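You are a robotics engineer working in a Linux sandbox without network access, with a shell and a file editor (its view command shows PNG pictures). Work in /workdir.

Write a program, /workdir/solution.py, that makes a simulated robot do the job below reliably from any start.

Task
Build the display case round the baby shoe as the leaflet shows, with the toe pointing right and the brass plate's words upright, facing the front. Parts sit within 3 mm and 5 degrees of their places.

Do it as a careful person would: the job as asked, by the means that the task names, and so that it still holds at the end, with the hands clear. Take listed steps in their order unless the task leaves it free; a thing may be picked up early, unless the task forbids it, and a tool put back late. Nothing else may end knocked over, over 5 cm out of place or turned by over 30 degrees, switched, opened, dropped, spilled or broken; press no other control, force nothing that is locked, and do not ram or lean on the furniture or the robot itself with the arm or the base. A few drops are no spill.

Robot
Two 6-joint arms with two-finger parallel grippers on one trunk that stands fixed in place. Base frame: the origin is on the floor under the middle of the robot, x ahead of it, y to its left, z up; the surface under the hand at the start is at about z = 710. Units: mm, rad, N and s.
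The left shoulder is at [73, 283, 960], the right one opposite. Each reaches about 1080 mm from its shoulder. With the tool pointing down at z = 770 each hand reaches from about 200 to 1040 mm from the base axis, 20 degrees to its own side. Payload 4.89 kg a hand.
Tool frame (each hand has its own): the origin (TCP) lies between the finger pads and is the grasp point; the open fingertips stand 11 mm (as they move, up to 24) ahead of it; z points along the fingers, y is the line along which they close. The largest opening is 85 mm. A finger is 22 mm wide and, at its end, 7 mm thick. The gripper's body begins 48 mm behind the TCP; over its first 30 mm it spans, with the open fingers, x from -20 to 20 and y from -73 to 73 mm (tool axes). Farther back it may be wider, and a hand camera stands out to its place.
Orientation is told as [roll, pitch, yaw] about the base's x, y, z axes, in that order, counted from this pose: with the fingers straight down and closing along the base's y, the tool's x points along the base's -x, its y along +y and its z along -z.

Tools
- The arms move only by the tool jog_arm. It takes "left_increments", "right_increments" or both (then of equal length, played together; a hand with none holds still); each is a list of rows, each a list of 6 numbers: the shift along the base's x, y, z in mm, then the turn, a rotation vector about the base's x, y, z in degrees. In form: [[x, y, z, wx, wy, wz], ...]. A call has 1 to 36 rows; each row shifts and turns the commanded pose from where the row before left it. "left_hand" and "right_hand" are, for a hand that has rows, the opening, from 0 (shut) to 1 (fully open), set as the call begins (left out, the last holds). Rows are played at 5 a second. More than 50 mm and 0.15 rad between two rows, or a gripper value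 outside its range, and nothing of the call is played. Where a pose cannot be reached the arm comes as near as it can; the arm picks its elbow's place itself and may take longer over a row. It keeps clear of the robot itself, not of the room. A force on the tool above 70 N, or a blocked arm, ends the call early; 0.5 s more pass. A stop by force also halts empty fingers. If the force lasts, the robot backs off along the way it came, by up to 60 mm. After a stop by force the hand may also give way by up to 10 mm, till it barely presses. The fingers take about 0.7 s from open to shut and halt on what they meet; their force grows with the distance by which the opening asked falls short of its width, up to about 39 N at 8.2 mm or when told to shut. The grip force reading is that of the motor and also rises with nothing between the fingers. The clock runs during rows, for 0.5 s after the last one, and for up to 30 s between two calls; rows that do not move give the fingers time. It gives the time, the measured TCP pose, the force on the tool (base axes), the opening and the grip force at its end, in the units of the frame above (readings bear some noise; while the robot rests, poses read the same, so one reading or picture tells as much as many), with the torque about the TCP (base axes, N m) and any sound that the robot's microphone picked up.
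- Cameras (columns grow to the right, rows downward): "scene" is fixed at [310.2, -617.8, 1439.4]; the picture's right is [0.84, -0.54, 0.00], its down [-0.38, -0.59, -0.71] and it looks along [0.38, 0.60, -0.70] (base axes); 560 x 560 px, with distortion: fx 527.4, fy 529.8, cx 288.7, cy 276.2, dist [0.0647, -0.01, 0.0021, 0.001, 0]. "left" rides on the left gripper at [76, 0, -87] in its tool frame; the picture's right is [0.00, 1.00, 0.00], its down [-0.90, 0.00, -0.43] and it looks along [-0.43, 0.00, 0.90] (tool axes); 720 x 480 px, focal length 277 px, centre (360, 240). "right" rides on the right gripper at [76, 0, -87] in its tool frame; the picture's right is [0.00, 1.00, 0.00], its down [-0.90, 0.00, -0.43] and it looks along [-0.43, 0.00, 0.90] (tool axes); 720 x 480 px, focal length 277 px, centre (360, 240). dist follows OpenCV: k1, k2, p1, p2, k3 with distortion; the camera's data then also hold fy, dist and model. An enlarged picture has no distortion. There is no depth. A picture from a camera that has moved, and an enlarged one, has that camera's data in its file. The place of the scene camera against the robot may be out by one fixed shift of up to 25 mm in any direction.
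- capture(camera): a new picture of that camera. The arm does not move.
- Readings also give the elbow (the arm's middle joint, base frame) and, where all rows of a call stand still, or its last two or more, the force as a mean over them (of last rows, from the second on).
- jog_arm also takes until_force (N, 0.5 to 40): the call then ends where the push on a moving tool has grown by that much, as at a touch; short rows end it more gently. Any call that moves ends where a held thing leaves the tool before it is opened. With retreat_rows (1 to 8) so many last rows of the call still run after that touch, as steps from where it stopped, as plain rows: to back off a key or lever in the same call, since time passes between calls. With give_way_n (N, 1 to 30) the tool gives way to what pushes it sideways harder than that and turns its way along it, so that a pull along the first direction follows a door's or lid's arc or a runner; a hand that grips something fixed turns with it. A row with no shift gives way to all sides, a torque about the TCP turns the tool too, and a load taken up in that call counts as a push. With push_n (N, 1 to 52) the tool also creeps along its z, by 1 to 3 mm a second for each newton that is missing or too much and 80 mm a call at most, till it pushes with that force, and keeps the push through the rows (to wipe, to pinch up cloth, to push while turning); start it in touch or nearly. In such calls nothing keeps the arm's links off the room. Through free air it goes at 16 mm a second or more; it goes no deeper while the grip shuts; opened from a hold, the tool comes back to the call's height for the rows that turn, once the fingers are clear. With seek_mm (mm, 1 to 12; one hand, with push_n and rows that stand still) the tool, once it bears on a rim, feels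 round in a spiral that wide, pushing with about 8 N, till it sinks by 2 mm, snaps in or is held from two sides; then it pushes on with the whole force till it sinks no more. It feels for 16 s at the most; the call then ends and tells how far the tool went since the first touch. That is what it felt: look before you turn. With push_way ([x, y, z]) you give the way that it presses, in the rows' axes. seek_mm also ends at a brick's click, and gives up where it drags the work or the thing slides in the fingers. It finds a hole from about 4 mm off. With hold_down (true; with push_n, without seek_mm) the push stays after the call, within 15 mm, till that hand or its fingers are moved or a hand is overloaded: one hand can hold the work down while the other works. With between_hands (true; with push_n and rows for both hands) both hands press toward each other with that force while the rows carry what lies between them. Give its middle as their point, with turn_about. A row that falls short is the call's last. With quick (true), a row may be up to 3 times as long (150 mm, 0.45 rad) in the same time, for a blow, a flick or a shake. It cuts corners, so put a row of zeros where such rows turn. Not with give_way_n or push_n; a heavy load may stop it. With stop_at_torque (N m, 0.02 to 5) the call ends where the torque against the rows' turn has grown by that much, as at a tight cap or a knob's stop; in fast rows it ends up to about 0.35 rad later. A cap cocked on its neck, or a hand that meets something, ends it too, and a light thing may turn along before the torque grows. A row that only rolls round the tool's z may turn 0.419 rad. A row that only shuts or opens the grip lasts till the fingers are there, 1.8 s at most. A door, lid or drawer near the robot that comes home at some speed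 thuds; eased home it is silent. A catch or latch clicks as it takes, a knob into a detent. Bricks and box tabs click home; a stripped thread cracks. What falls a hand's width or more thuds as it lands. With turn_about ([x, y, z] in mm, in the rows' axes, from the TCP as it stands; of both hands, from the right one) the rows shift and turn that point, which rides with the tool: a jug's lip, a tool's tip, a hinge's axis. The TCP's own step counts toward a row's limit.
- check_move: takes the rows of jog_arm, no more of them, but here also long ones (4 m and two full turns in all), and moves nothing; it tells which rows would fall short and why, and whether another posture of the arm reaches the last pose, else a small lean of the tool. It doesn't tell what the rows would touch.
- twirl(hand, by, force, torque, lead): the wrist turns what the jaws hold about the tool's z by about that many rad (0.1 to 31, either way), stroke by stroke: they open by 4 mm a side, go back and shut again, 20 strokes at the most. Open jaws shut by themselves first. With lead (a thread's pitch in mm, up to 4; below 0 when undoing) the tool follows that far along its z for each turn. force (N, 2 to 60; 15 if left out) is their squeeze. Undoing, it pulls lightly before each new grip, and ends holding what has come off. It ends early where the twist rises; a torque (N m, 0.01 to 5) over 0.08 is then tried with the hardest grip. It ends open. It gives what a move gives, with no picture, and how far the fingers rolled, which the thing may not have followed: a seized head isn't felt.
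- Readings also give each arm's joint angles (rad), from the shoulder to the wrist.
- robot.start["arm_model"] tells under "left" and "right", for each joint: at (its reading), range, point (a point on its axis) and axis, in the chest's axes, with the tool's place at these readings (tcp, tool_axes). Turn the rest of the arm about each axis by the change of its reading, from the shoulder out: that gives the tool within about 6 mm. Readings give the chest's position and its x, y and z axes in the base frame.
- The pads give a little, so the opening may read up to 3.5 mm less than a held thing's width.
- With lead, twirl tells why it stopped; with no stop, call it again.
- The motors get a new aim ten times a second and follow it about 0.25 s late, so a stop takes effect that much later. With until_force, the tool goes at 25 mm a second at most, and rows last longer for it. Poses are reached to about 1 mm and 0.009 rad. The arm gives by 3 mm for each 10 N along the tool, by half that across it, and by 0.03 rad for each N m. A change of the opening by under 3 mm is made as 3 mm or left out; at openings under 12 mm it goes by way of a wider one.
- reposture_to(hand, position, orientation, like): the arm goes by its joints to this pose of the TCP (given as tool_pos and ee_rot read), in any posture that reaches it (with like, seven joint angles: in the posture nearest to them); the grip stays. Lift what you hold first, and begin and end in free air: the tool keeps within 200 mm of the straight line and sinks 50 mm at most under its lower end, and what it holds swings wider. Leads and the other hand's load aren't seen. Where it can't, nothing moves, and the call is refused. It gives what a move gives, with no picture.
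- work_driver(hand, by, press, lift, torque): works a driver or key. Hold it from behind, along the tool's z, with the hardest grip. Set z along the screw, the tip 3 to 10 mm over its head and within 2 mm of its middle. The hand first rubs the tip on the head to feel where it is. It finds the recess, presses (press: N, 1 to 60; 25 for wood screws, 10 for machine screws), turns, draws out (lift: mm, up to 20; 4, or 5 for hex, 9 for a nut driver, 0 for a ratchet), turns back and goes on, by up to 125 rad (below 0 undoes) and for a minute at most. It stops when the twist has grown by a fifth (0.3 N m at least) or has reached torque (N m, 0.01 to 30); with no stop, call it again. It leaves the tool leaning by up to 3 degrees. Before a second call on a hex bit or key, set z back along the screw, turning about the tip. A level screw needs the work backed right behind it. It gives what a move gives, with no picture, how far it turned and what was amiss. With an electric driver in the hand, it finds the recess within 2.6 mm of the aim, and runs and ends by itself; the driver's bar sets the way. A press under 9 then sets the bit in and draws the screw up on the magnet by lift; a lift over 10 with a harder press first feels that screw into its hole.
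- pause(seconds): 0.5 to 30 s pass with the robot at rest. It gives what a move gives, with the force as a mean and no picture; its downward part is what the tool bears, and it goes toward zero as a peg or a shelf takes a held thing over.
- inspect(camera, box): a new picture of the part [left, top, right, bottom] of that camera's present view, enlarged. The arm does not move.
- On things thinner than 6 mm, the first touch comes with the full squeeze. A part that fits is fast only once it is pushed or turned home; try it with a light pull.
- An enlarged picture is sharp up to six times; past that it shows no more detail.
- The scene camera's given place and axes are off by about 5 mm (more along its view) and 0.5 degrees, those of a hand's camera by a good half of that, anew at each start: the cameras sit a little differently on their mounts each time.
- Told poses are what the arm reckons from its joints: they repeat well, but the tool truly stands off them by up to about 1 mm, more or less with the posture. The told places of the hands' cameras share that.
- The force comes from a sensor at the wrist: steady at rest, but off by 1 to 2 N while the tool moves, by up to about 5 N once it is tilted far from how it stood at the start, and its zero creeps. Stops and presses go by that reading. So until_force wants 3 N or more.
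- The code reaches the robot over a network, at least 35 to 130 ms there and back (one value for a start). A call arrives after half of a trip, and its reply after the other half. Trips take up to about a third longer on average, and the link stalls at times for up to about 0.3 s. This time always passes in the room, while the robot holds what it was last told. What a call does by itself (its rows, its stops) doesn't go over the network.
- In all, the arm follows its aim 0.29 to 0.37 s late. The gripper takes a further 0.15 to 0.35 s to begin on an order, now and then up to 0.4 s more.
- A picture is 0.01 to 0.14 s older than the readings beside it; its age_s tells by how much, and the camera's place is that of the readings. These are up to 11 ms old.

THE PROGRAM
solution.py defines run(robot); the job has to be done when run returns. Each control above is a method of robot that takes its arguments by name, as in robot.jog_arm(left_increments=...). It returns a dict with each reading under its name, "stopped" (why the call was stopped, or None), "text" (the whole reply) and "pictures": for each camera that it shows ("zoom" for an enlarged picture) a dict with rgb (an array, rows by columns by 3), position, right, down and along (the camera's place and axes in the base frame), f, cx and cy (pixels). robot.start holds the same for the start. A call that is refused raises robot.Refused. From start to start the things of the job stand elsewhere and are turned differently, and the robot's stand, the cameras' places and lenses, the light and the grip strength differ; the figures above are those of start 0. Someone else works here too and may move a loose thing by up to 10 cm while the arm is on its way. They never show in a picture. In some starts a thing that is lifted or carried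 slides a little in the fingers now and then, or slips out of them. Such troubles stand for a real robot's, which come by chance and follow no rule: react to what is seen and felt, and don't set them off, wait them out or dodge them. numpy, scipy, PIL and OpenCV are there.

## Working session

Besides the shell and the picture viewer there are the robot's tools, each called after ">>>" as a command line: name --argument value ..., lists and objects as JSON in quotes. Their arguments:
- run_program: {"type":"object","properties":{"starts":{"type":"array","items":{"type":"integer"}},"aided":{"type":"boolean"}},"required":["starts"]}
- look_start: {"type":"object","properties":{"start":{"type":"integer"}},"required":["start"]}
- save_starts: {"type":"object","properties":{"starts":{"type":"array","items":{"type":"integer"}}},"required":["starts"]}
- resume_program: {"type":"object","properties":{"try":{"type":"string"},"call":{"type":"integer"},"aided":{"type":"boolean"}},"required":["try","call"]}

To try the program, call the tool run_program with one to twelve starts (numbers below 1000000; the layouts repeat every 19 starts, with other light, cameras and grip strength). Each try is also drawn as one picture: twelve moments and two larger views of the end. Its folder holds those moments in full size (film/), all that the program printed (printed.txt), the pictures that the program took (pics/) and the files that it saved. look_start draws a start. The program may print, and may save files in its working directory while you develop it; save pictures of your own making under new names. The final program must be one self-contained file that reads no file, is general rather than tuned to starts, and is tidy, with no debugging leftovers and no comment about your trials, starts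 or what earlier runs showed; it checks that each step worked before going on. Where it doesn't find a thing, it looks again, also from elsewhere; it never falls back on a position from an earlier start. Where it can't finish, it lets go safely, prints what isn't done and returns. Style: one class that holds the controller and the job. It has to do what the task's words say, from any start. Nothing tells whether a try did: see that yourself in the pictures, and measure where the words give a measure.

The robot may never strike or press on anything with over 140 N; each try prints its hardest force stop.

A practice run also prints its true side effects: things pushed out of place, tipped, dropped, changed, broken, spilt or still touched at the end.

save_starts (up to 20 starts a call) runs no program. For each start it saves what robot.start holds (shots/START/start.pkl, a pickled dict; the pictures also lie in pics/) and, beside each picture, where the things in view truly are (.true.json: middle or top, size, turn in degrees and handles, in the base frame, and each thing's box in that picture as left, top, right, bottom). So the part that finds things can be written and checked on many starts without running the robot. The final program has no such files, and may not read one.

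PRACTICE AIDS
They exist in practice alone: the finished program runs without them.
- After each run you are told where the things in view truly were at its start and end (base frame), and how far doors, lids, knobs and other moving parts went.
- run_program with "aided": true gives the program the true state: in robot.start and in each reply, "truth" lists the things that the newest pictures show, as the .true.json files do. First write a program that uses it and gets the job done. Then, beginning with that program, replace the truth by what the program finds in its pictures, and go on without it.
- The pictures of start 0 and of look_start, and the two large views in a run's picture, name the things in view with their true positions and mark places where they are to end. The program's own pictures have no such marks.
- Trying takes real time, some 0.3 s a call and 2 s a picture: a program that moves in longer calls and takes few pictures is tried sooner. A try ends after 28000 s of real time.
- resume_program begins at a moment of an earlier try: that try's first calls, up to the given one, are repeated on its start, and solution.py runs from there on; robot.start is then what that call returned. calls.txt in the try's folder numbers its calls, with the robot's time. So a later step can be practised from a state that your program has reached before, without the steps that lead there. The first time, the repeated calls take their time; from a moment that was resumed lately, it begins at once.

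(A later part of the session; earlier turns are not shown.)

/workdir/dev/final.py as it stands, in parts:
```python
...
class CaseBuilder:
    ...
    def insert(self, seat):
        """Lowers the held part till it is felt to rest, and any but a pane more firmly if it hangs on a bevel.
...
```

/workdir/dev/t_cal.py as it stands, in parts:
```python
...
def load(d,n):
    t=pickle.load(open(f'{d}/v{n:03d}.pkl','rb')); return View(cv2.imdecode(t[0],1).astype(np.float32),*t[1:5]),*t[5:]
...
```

```bash
cd /workdir; for d in runs/040_*; do echo "$d: $(cat $d/printed.txt | head -5)"; done; ls runs/040_start1000 runs/040_start1000/film; ls runs/040_start1000/pics | tail -30; sed -n 100,112p runs/040_start1000/calls.txt | cut -c1-300
```

```text
runs/040_start1000: 
runs/040_start1001: 
runs/040_start1002: 
runs/040_start1003: 
runs/040_start1004: 
runs/040_start1005: 
runs/040_start1006: 
runs/040_start1007: 
runs/040_start1008: 
runs/040_start1009: 
runs/040_start1000:
calls.txt
film
film.png
pics
printed.txt
solution.py

runs/040_start1000/film:
00_0s.png
01_40s.png
02_79s.png
03_136s.png
04_198s.png
05_277s.png
06_388s.png
07_537s.png
08_726s.png
09_900s.png
10_1055s.png
11_1211s.png
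579_zoom.json
579_zoom.png
586_zoom.json
586_zoom.png
587_zoom.json
587_zoom.png
597_zoom.json
597_zoom.png
598_zoom.json
598_zoom.png
610_zoom.json
610_zoom.png
615_zoom.json
615_zoom.png
618_zoom.json
618_zoom.png
619_zoom.json
619_zoom.png
620_zoom.json
620_zoom.png
624_zoom.json
624_zoom.png
628_zoom.json
628_zoom.png
632_zoom.json
632_zoom.png
633_zoom.json
633_zoom.png
634_zoom.json
634_zoom.png
100 178.7 s jog_arm
101 183.0 s jog_arm
102 183.1 s inspect
103 183.3 s inspect
104 187.7 s jog_arm
105 187.8 s inspect
106 188.0 s inspect
107 191.0 s jog_arm
108 195.7 s jog_arm
109 197.6 s jog_arm
110 199.9 s jog_arm
111 201.5 s jog_arm
112 204.8 s jog_arm
```

View /workdir/runs/040_start1000/film.png

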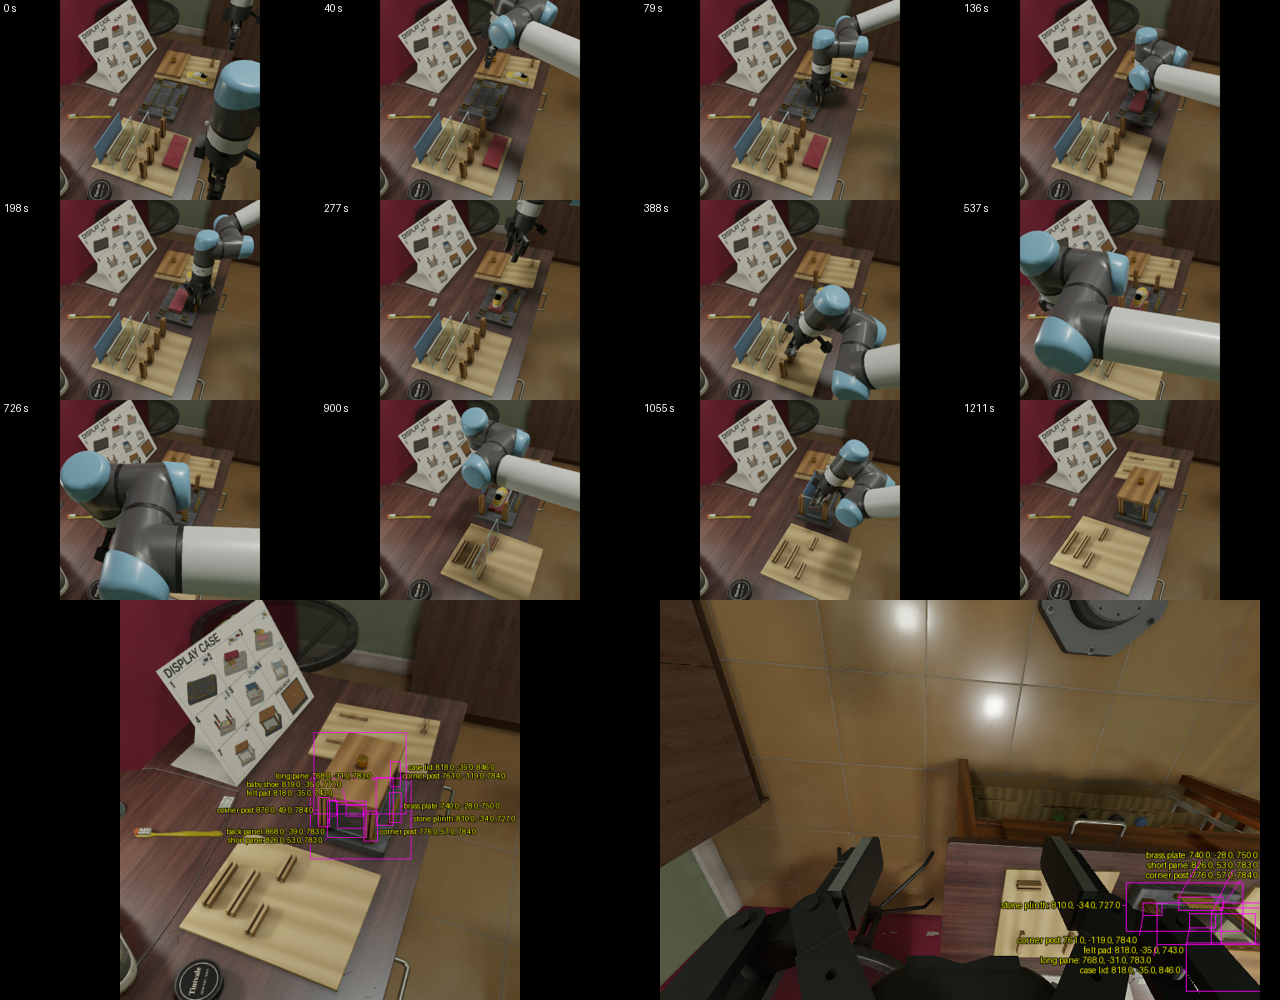

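View /workdir/runs/040_start1001/film.png

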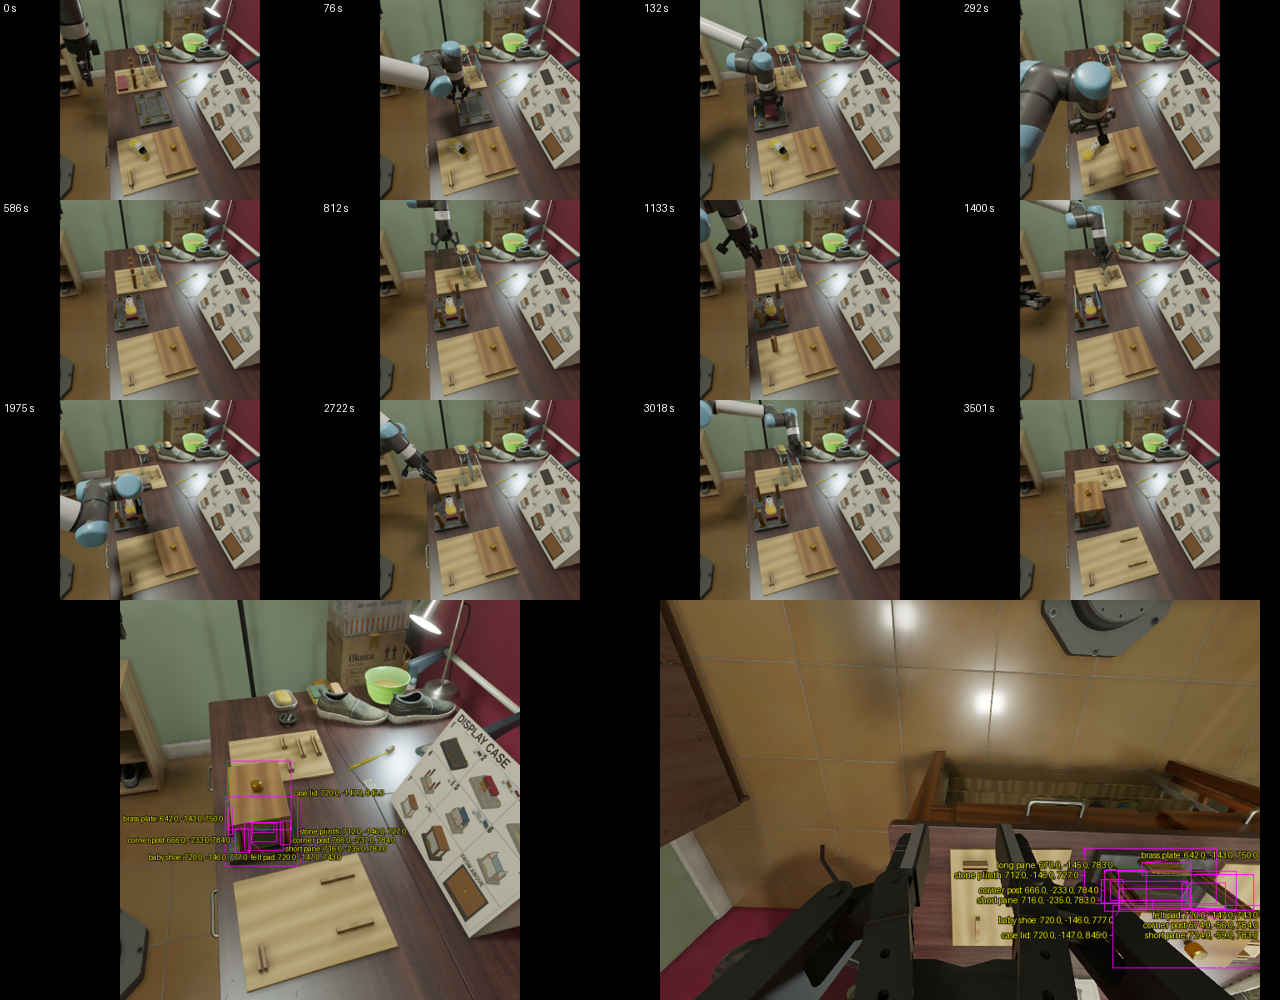

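```bash
cd /workdir && cat runs/040_start1000/pics/634_zoom.json; cat > dev/sheet.py <<'E'
import sys,glob,cv2,numpy as np
def pics(run):
    F=sorted(glob.glob(f'/workdir/runs/{run}/pics/*_zoom.png'),key=lambda f:int(f.split('/')[-1].split('_')[0]))
    C=[l.split() for l in open(f'/workdir/runs/{run}/calls.txt') if 'inspect' in l]
    return F,C
def sheet(items,cols,w,out):
    ims=[]
    for f,t in items:
        im=cv2.resize(cv2.imread(f),(w,w*2//3),interpolation=cv2.INTER_AREA); im=np.clip(im*1.3,0,255).astype(np.uint8); cv2.putText(im,t,(3,14),0,.5,(0,255,255),2); ims.append(im)
    while len(ims)%cols: ims.append(ims[0]*0)
    cv2.imwrite(out,np.vstack([np.hstack(ims[k:k+cols]) for k in range(0,len(ims),cols)]))
if __name__=='__main__':
    F,C=pics(sys.argv[1]); print(len(F),len(C)); idx=eval(sys.argv[2])
    sheet([(F[k],f'{k%len(F)} c{C[k][0]} {float(C[k][1]):.0f}s') for k in idx],int(sys.argv[3]),int(sys.argv[4]),sys.argv[5])
E
python dev/sheet.py 040_start1000 "range(-24,0)" 6 320 dev/a.png; for d in runs/040_*; do echo $d $(ls $d/pics/*zoom.png | wc -l) $(grep -c inspect $d/calls.txt); done; for r in 1000 1001 1002 1009 1003; do echo $r; awk '{printf "%s", ($4=="inspect"?"I":".")} NR%200==0{print ""} END{print ""}' runs/040_start$r/calls.txt; done
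```

```text
{"position": [698.9, -90.6, 1119.6], "right": [-0.4233, 0.906, 0.0016], "down": [0.7401, 0.3447, 0.5775], "along": [0.5225, 0.2456, -0.8164], "f": 588.5, "cx": 358.9, "cy": 371.7, "age_s": 0.046}202 202
runs/040_start1000 202 202
runs/040_start1001 583 583
runs/040_start1002 171 171
runs/040_start1003 130 130
runs/040_start1004 137 137
runs/040_start1005 134 134
runs/040_start1006 140 140
runs/040_start1007 134 134
runs/040_start1008 133 133
runs/040_start1009 157 157
1000
...II.I.I.I.I.I.I.IIIIII..I.I.I.I.I.I.IIIIIIIIIII...I.I.....I...I.I......III..........II...I.I.......II.II......III..I.I.......II.II...II.II..........II...I.I......III........II..I.I......III........I
I..I.I......III........II..I.I......III......II.........IIIII..I.I.I.I.I..I.I.I.I.I..I.I.I.I.I.I..I.I.I.I.I.I..I.I.I.I.I.I..I.I.I.I.I.I..I.I.I.I.I.I..I.I.I.I.I.I..I.I.......II.II................II....
.....IIII..I.I.......II.II..............II..I.I.......II.II............II..I.I.......II.II..............II...IIIIIIIII..I.I......II........II...........I...I..III...I...I...III.
1001
...II.I.I.I.I.I.I.IIIIII..I.I.I.I.I.I.IIIIIIIIIII...I.I.....I...I.I......III......II...I.I.......II.II......III..I.I...............I.I.I.I.I.I..I.I.I.I.I.I..III...IIIIIIIII...III..I.I.I.I.I.I..I.I.I.I
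.I.I..I.I...........I.I.I.I.I.I..I.I.I.I.I.I..III...IIIIIIIII...III..I.I.......II.II...II.II......II...I.I......III......II..I.I......III...........II..I.I......III..........II..I.I...........I.I.I.I.
I.I..I.I.I.I.I.I...II...IIIIII...IIIIII...................I.I.I.I.I.I..I.I.I.I.I.I...IIIIII....................I.I.I.I.I.I..I.I.I.I.I.I..IIIIII..I.I......III........II...I.I.......II.II...............
.II..I.I.......II.II...II.II..............II..I.I.......II....I.I.................I.I.I.I.I..I.I.I.I.I.I...II...III...IIIIIIIII..I.I.I.I.I.I..I.I.I.I.I.I...I.I.I.I.I..I.I.I.I.I...I.I.I.I.I.I..I.I.I.I.
I.I...I.I.I.I.I.I..I.I.I.I.I.I...I.I.I.I.I.I..I.I.I.I.I.I..I.I.I.I.I.I..I.I.I.I.I.I.........I.I..........I.I.I.I.I..I.I.I.I.I...II...IIII...IIIIIIII...I.I.I.I.I..I.I.I.I.I...I.I.I.I.I.I..I.I.I.I.I.I..
.I.I......III..........II.........I.I......................I.I.I.I.I.I..I.I.I.I.I...IIIIIII..I.I.I.I.I.I..I.I.I.I.I.I..I.I.I.I.I.I..I.I.I.I.I.I...I..I.I.I.I.I.I..I.I.I.I.I.I...II...IIIII...IIIIIII...I
.I......III..........II..................I.I.I.I.I.I..I.I.I.I.I.I...IIIIII..I.I......III..III........II...I.I......III........II..I.I.......II.II..............II..I.I.......II.II............II..I.I...
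....II.II................II.........I.I...........I.I.I.I.I.I..I.I.I.I.I.I...IIIIIIIII...I.I.......II.II..............II...IIIIIIIII..I.I......II..........II.
1002
...II.I.I.I.I.I.I.IIIIII..I.I.I.I.I.I.IIIIIIIIIII..I.I......III...........II...I.I.......II.II......III..I.I...............I.I.I.I.I.I..I.I.I.I.I.I..III...IIIIIIIII..III..I.I.I.I.I.I..I.I.I.I.I.I...I.
I.......II.II........II...I.I......III.........II..I.I......III..........II..I.I......III......II..I.I......III...........II..I.I.......II.II................II..I.I.......II.II................II..I.I.
......II.II..............II..I.I.......II.II................II..IIIIIIIII...I.I......II........II.
1009
...II.I.I.I.I.I.I.IIIIII..I.I.I.I.I.I.IIIIIIIIIII..I.I......III......II...I.I.I.I.I.I..I.I.I.I.I.I..IIII...IIIIIIIII...II..I.I.......II.II......III..I.I.......II.II......II...I.I......III...........II
..I.I......III......II..I.I......III......II..I.I......III......II..I.I.......II.II............II..I.I.......II.II..............II..I.I.......II.II..............II..I.I.......II.II................II..
.IIIIIIIII..I.I......II..........II.
1003
...II.I.I.I.I.I.I.IIIIII..I.I.I.I.I.I.IIIIIIIIIII..I.I......III......II...I.I.......II.II........III..I.I.......II.II..........II...I.I......III......II..I.I......III........II..I.I......III..........
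II..I.I......III......II..I.I.......II.II............II..I.I.......II.II..............II..I.I.......II.II............II..I.I.......II.II............II...IIIIIIIII..I.I......II......II.
```

View /workdir/dev/a.png

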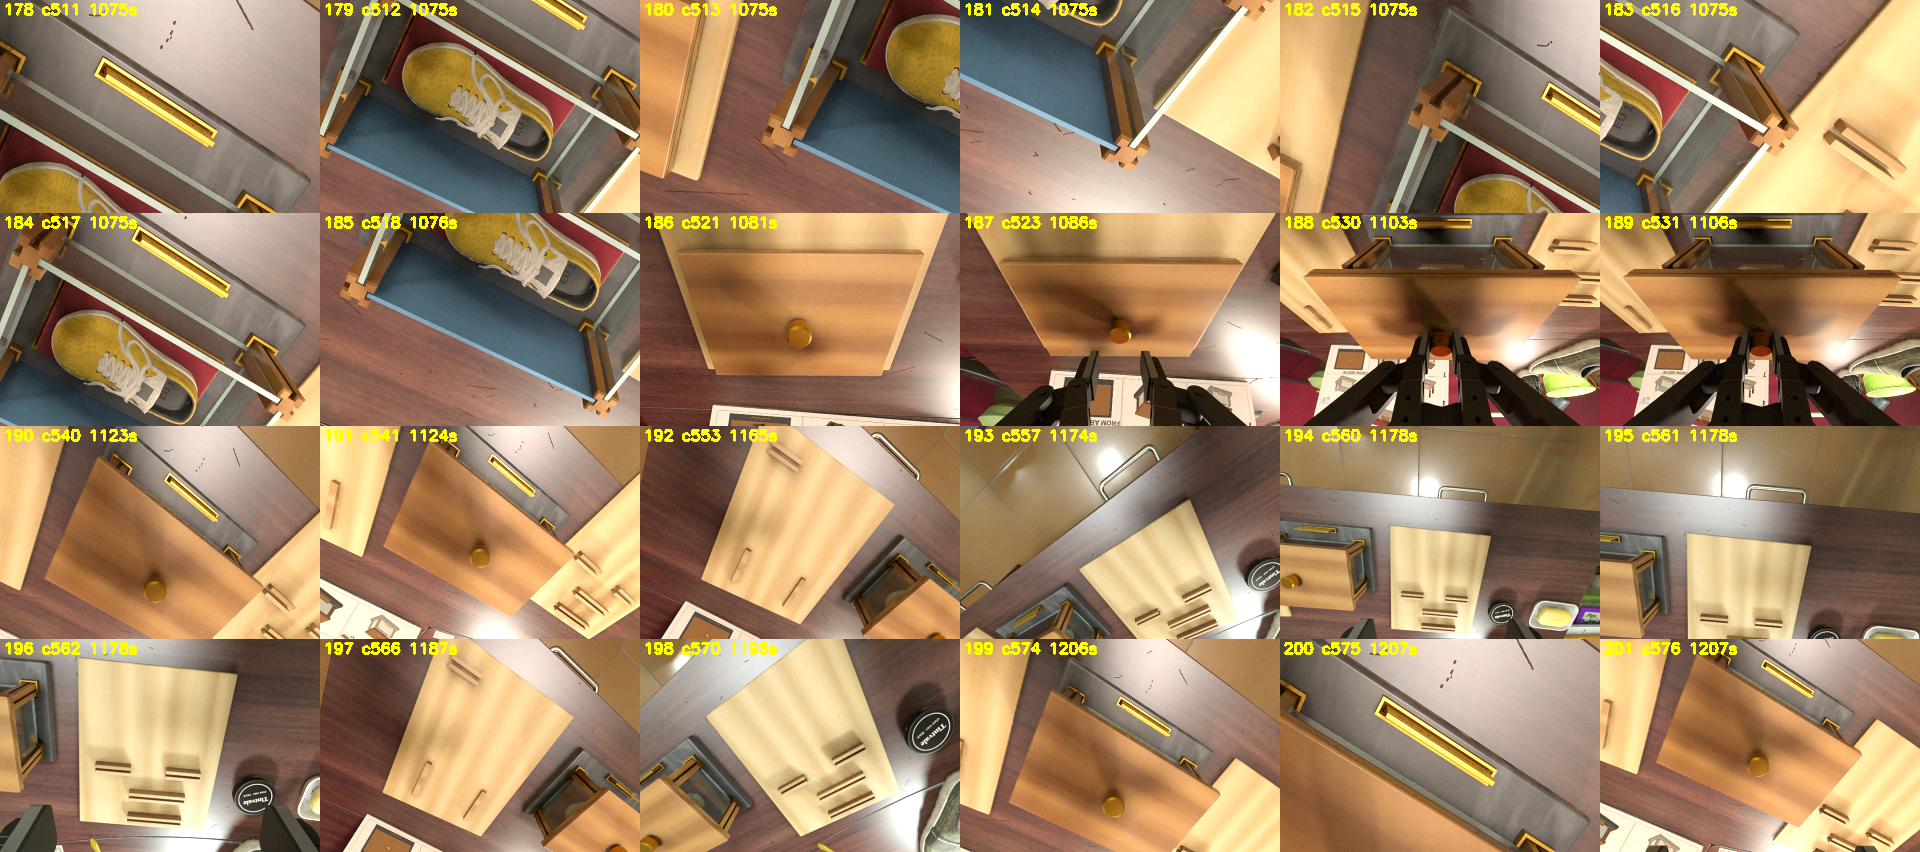

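```bash
cd /workdir && python - <<'E'
import sys; sys.path.insert(0,'dev')
from sheet import *
F,C=pics('040_start1001'); n=[int(c[0]) for c in C]
idx=[]
for k in range(len(n)):
    if n[k]<110: continue
    first=n[k]-n[k-1]>2
    if first:
        j=k
        while j+1<len(n) and n[j+1]-n[j]<=2: j+=1
        idx.append(k+2 if j-k>=4 and n[k+1]-n[k]==2 else (j if j-k==1 else k))
print(len(idx))
for p,o in ((idx[:48],'a'),(idx[48:96],'b'),(idx[96:],'c')):
    sheet([(F[k],f'{k} c{C[k][0]} {float(C[k][1]):.0f}s') for k in p],8,246,f'dev/{o}.png')
E
```

```text
129
```

View /workdir/dev/a.png

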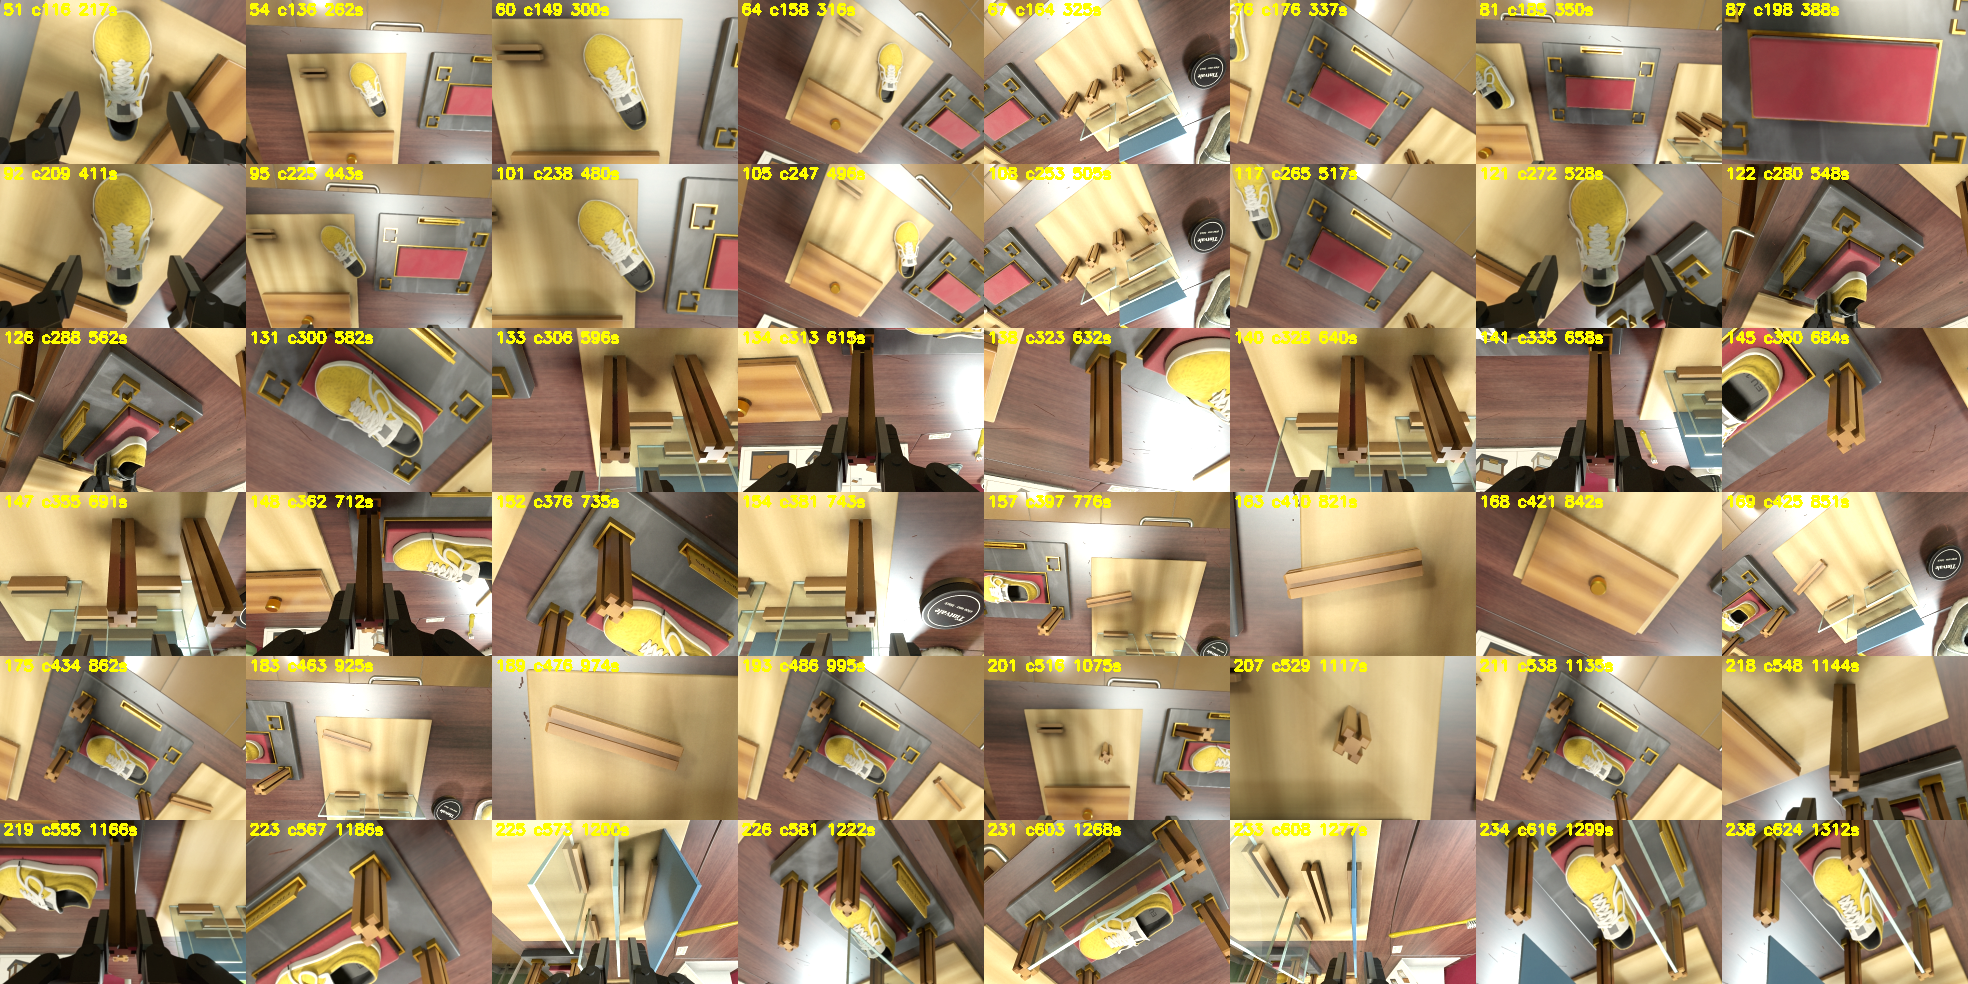

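View /workdir/dev/b.png

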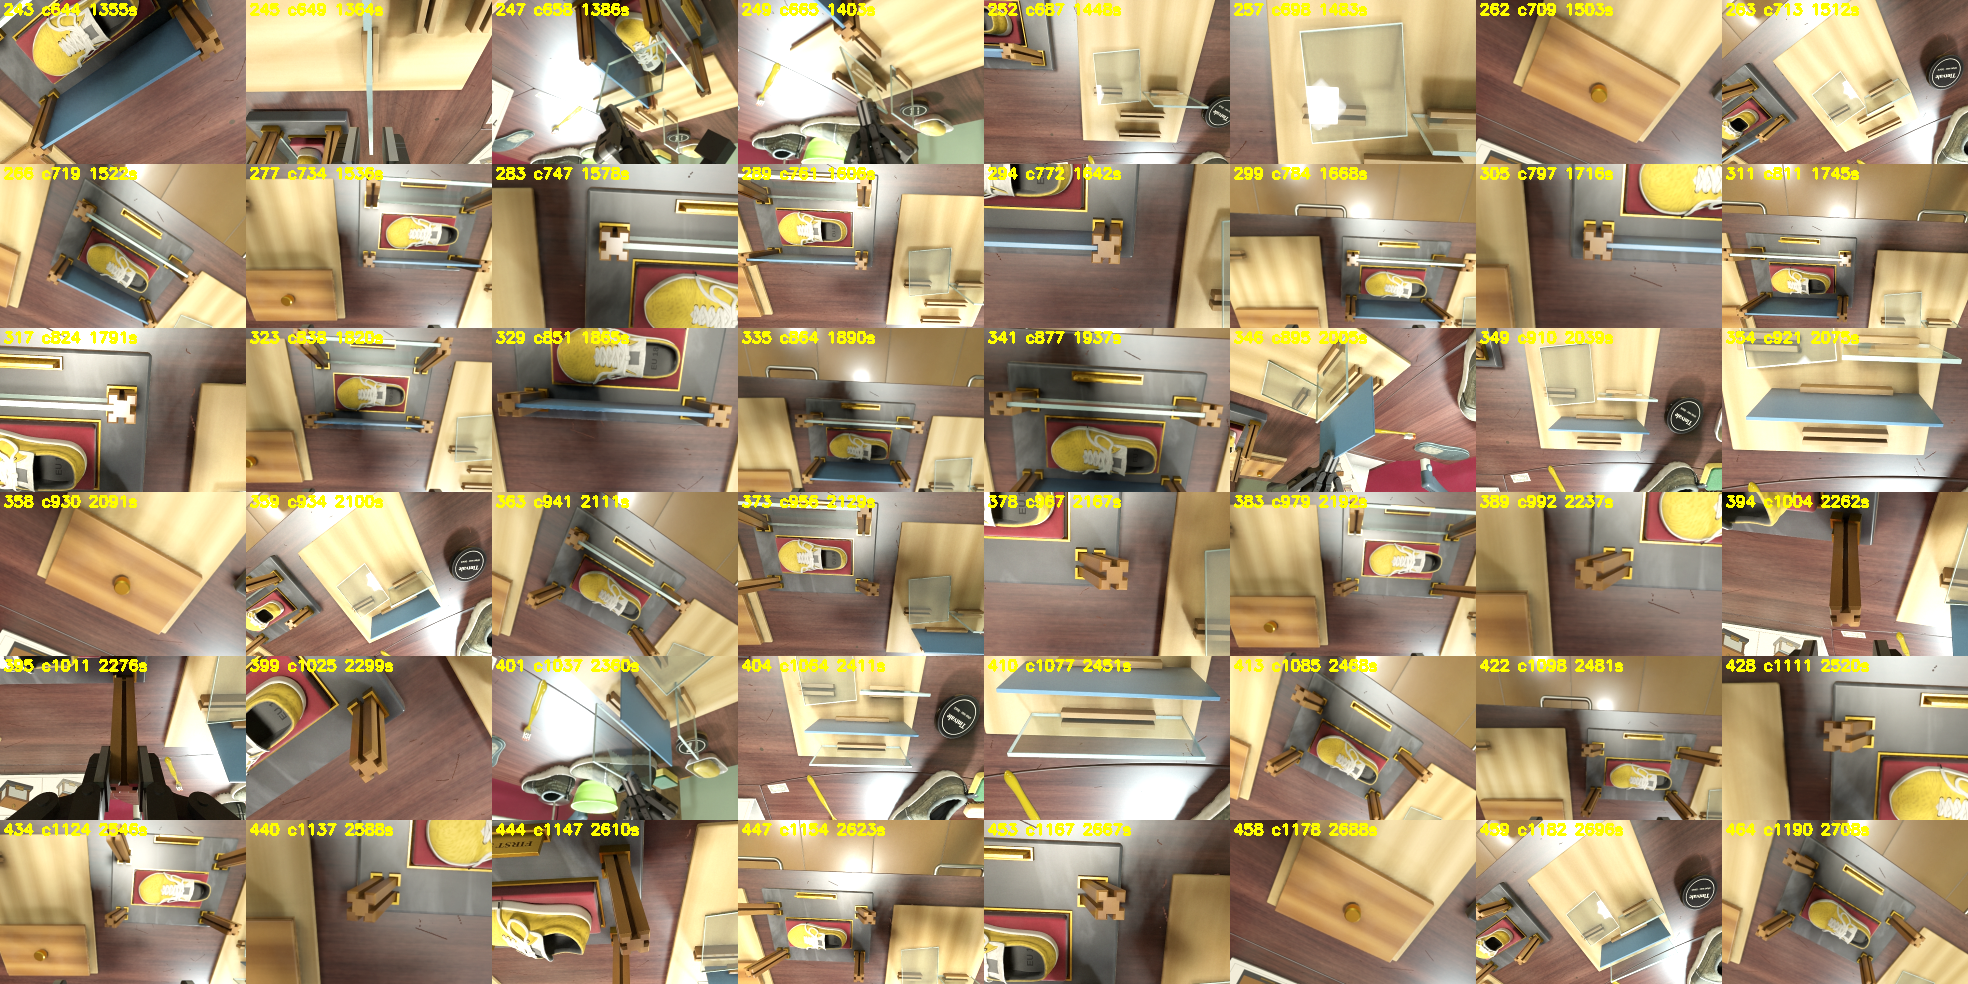

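View /workdir/dev/c.png

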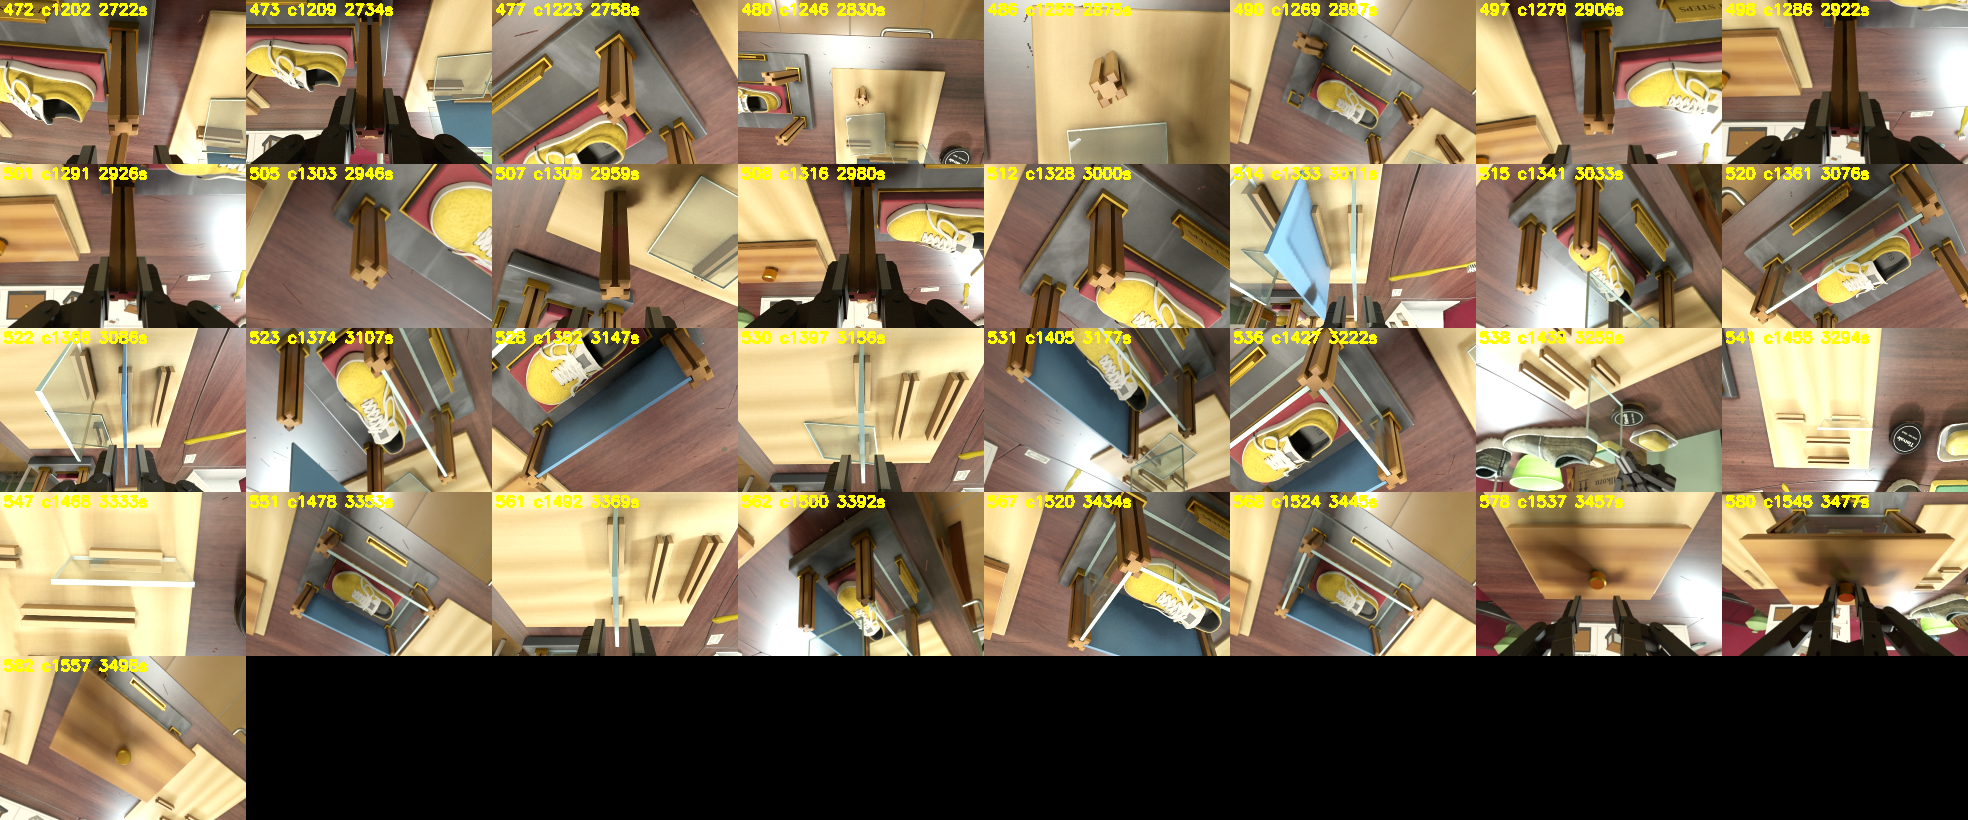

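```bash
cd /workdir && python dev/sheet.py 040_start1001 "[242,243,245,246,247,248,249,266,531]" 3 660 dev/a.png; sed -n 645,682p runs/040_start1001/calls.txt | tr '\n' ';'; echo; sed -n 1394,1408p runs/040_start1001/calls.txt | tr '\n' ';'; ls runs/040_start1001/pics | grep -v zoom | head
```

```text
583 583
645 1358.4 s jog_arm;646 1359.9 s jog_arm;647 1360.0 s inspect;648 1363.6 s jog_arm;649 1363.7 s inspect;650 1365.2 s jog_arm;651 1369.1 s jog_arm;652 1371.3 s jog_arm;653 1373.4 s jog_arm;654 1379.5 s jog_arm;655 1381.2 s jog_arm;656 1385.4 s jog_arm;657 1385.5 s inspect;658 1385.8 s inspect;659 1387.3 s jog_arm;660 1389.5 s jog_arm;661 1394.3 s jog_arm;662 1399.9 s jog_arm;663 1399.9 s inspect;664 1403.1 s jog_arm;665 1403.2 s inspect;666 1407.3 s jog_arm;667 1409.5 s jog_arm;668 1410.9 s jog_arm;669 1412.4 s jog_arm;670 1413.7 s jog_arm;671 1415.3 s jog_arm;672 1417.7 s jog_arm;673 1418.4 s jog_arm;674 1419.9 s jog_arm;675 1427.9 s jog_arm;676 1429.0 s jog_arm;677 1430.5 s jog_arm;678 1432.5 s jog_arm;679 1434.9 s jog_arm;680 1436.5 s jog_arm;681 1438.4 s jog_arm;682 1441.4 s jog_arm;
1394 3152.0 s jog_arm;1395 3152.1 s inspect;1396 3155.7 s jog_arm;1397 3155.8 s inspect;1398 3157.3 s jog_arm;1399 3161.3 s jog_arm;1400 3163.2 s jog_arm;1401 3165.6 s jog_arm;1402 3171.1 s jog_arm;1403 3172.9 s jog_arm;1404 3177.0 s jog_arm;1405 3177.1 s inspect;1406 3177.3 s inspect;1407 3181.5 s jog_arm;1408 3181.6 s inspect;000_left.json
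000_left.png
000_right.json
000_right.png
000_scene.json
000_scene.png
```

View /workdir/dev/a.png

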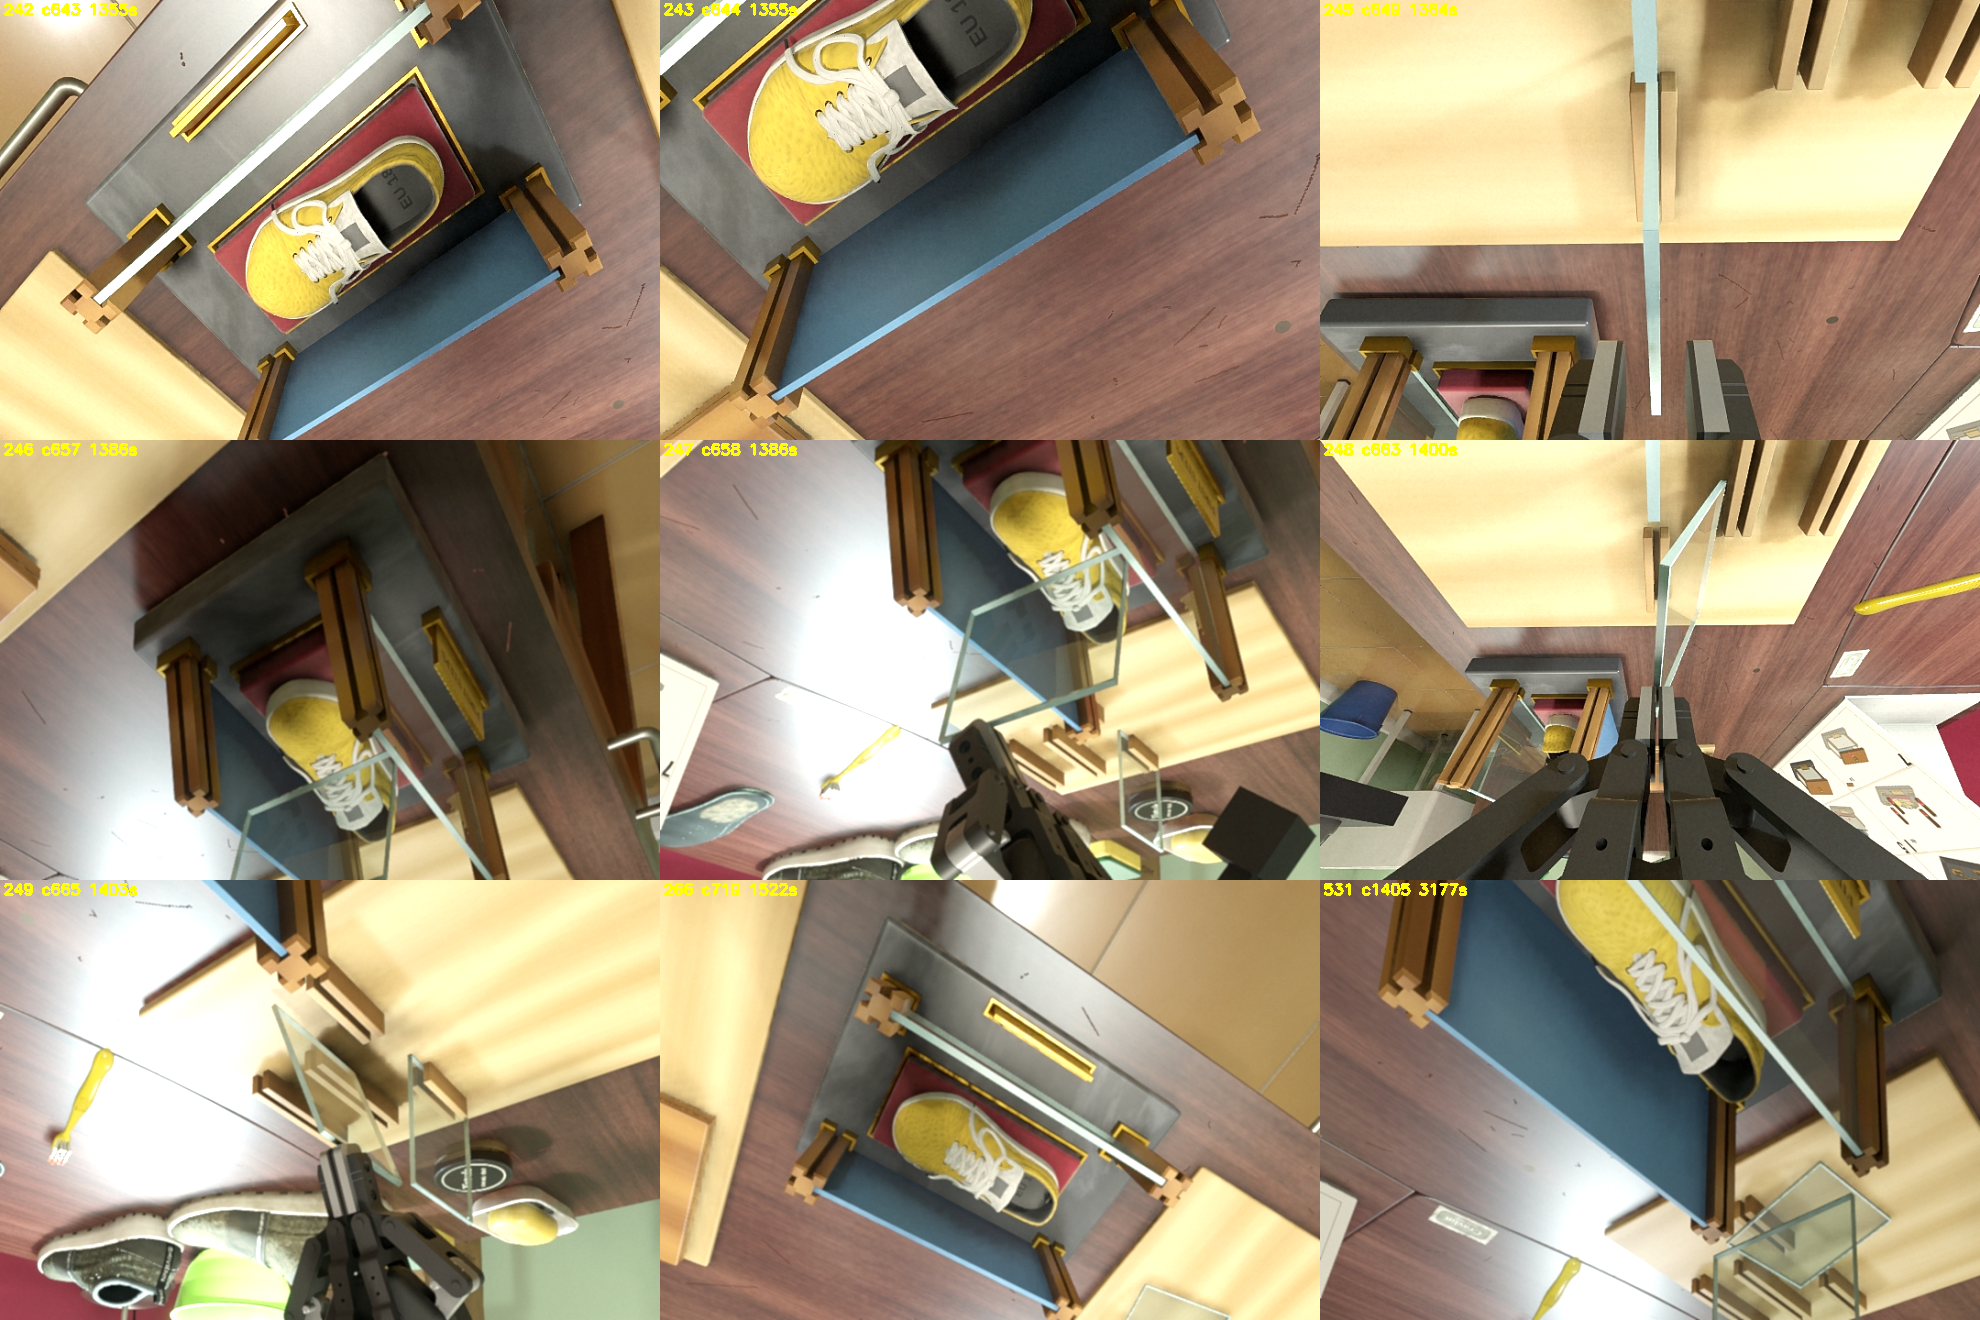

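```bash
cd /workdir && cat > dev/words.py <<'E'
import sys,json; sys.path.insert(0,'/workdir/dev')
from sheet import *
def words(T,out):
    ims=[]
    for run,(x,y,yaw) in T.items():
        F,C=pics(run); a=np.radians(yaw+90); ex=np.array([np.cos(a),np.sin(a),0]); ey=np.array([-np.sin(a),np.cos(a),0]); c=np.array([x,y,750.])-1.5*ex
        u,v=np.meshgrid(np.linspace(42,-42,380),np.linspace(22,-22,200)); P=c+u[...,None]*ey+v[...,None]*[0,0,1]; best=None
        for k in range(len(F)*2//3,len(F)):
            j=json.load(open(F[k][:-3]+'json')); L=(P-j['position'])@np.array([j['right'],j['down'],j['along']]).T
            px=(j['f']*L[...,:2]/L[...,2:]+[j['cx'],j['cy']]).astype(np.float32); e=j['position']-c
            if L[...,2].min()>0 and px.min()>0 and px[...,0].max()<720 and px[...,1].max()<400:
                s=-(e@ex)/np.linalg.norm(e)*j['f']/L[...,2].mean()
                if best is None or s>best[0]: best=s,k,px
        im=cv2.remap(cv2.imread(F[best[1]]),best[2],None,cv2.INTER_CUBIC); im=np.clip(im*(150/im[...,2].mean()),0,255).astype(np.uint8)
        cv2.putText(im,f'{run[4:]} c{C[best[1]][0]}',(3,14),0,.5,(255,255,255),2); ims.append(im)
    while len(ims)%5: ims.append(ims[0]*0)
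    cv2.imwrite(out,np.vstack([np.hstack(ims[k:k+5]) for k in range(0,len(ims),5)]))
if __name__=='__main__':
    words({f'040_start{1000+k}':t for k,t in enumerate([(740,-28,-95),(642,-143,-93),(715,52,-96),(657,-122,-97),(656,-132,-99),(671,-74,-92),(733,-18,-86),(700,0,-89),(733,56,-94),(678,-102,-97)])},'/workdir/dev/a.png')
E
python dev/words.py; python - <<'E'
import sys; sys.path.insert(0,'dev')
from sheet import *
items=[]
for run,calls in (('1000',[20,240,251,263,276,289,302,315]),('1002',[108,128,141,150,173,186]),('1009',[49,76,80,93])):
    F,C=pics('040_start'+run); n=np.array([int(c[0]) for c in C])
    for c in calls: k=np.abs(n-c).argmin(); items.append((F[k],f'{run} c{n[k]}'))
sheet(items,6,320,'dev/b.png')
E
```

```text
(no output)
```

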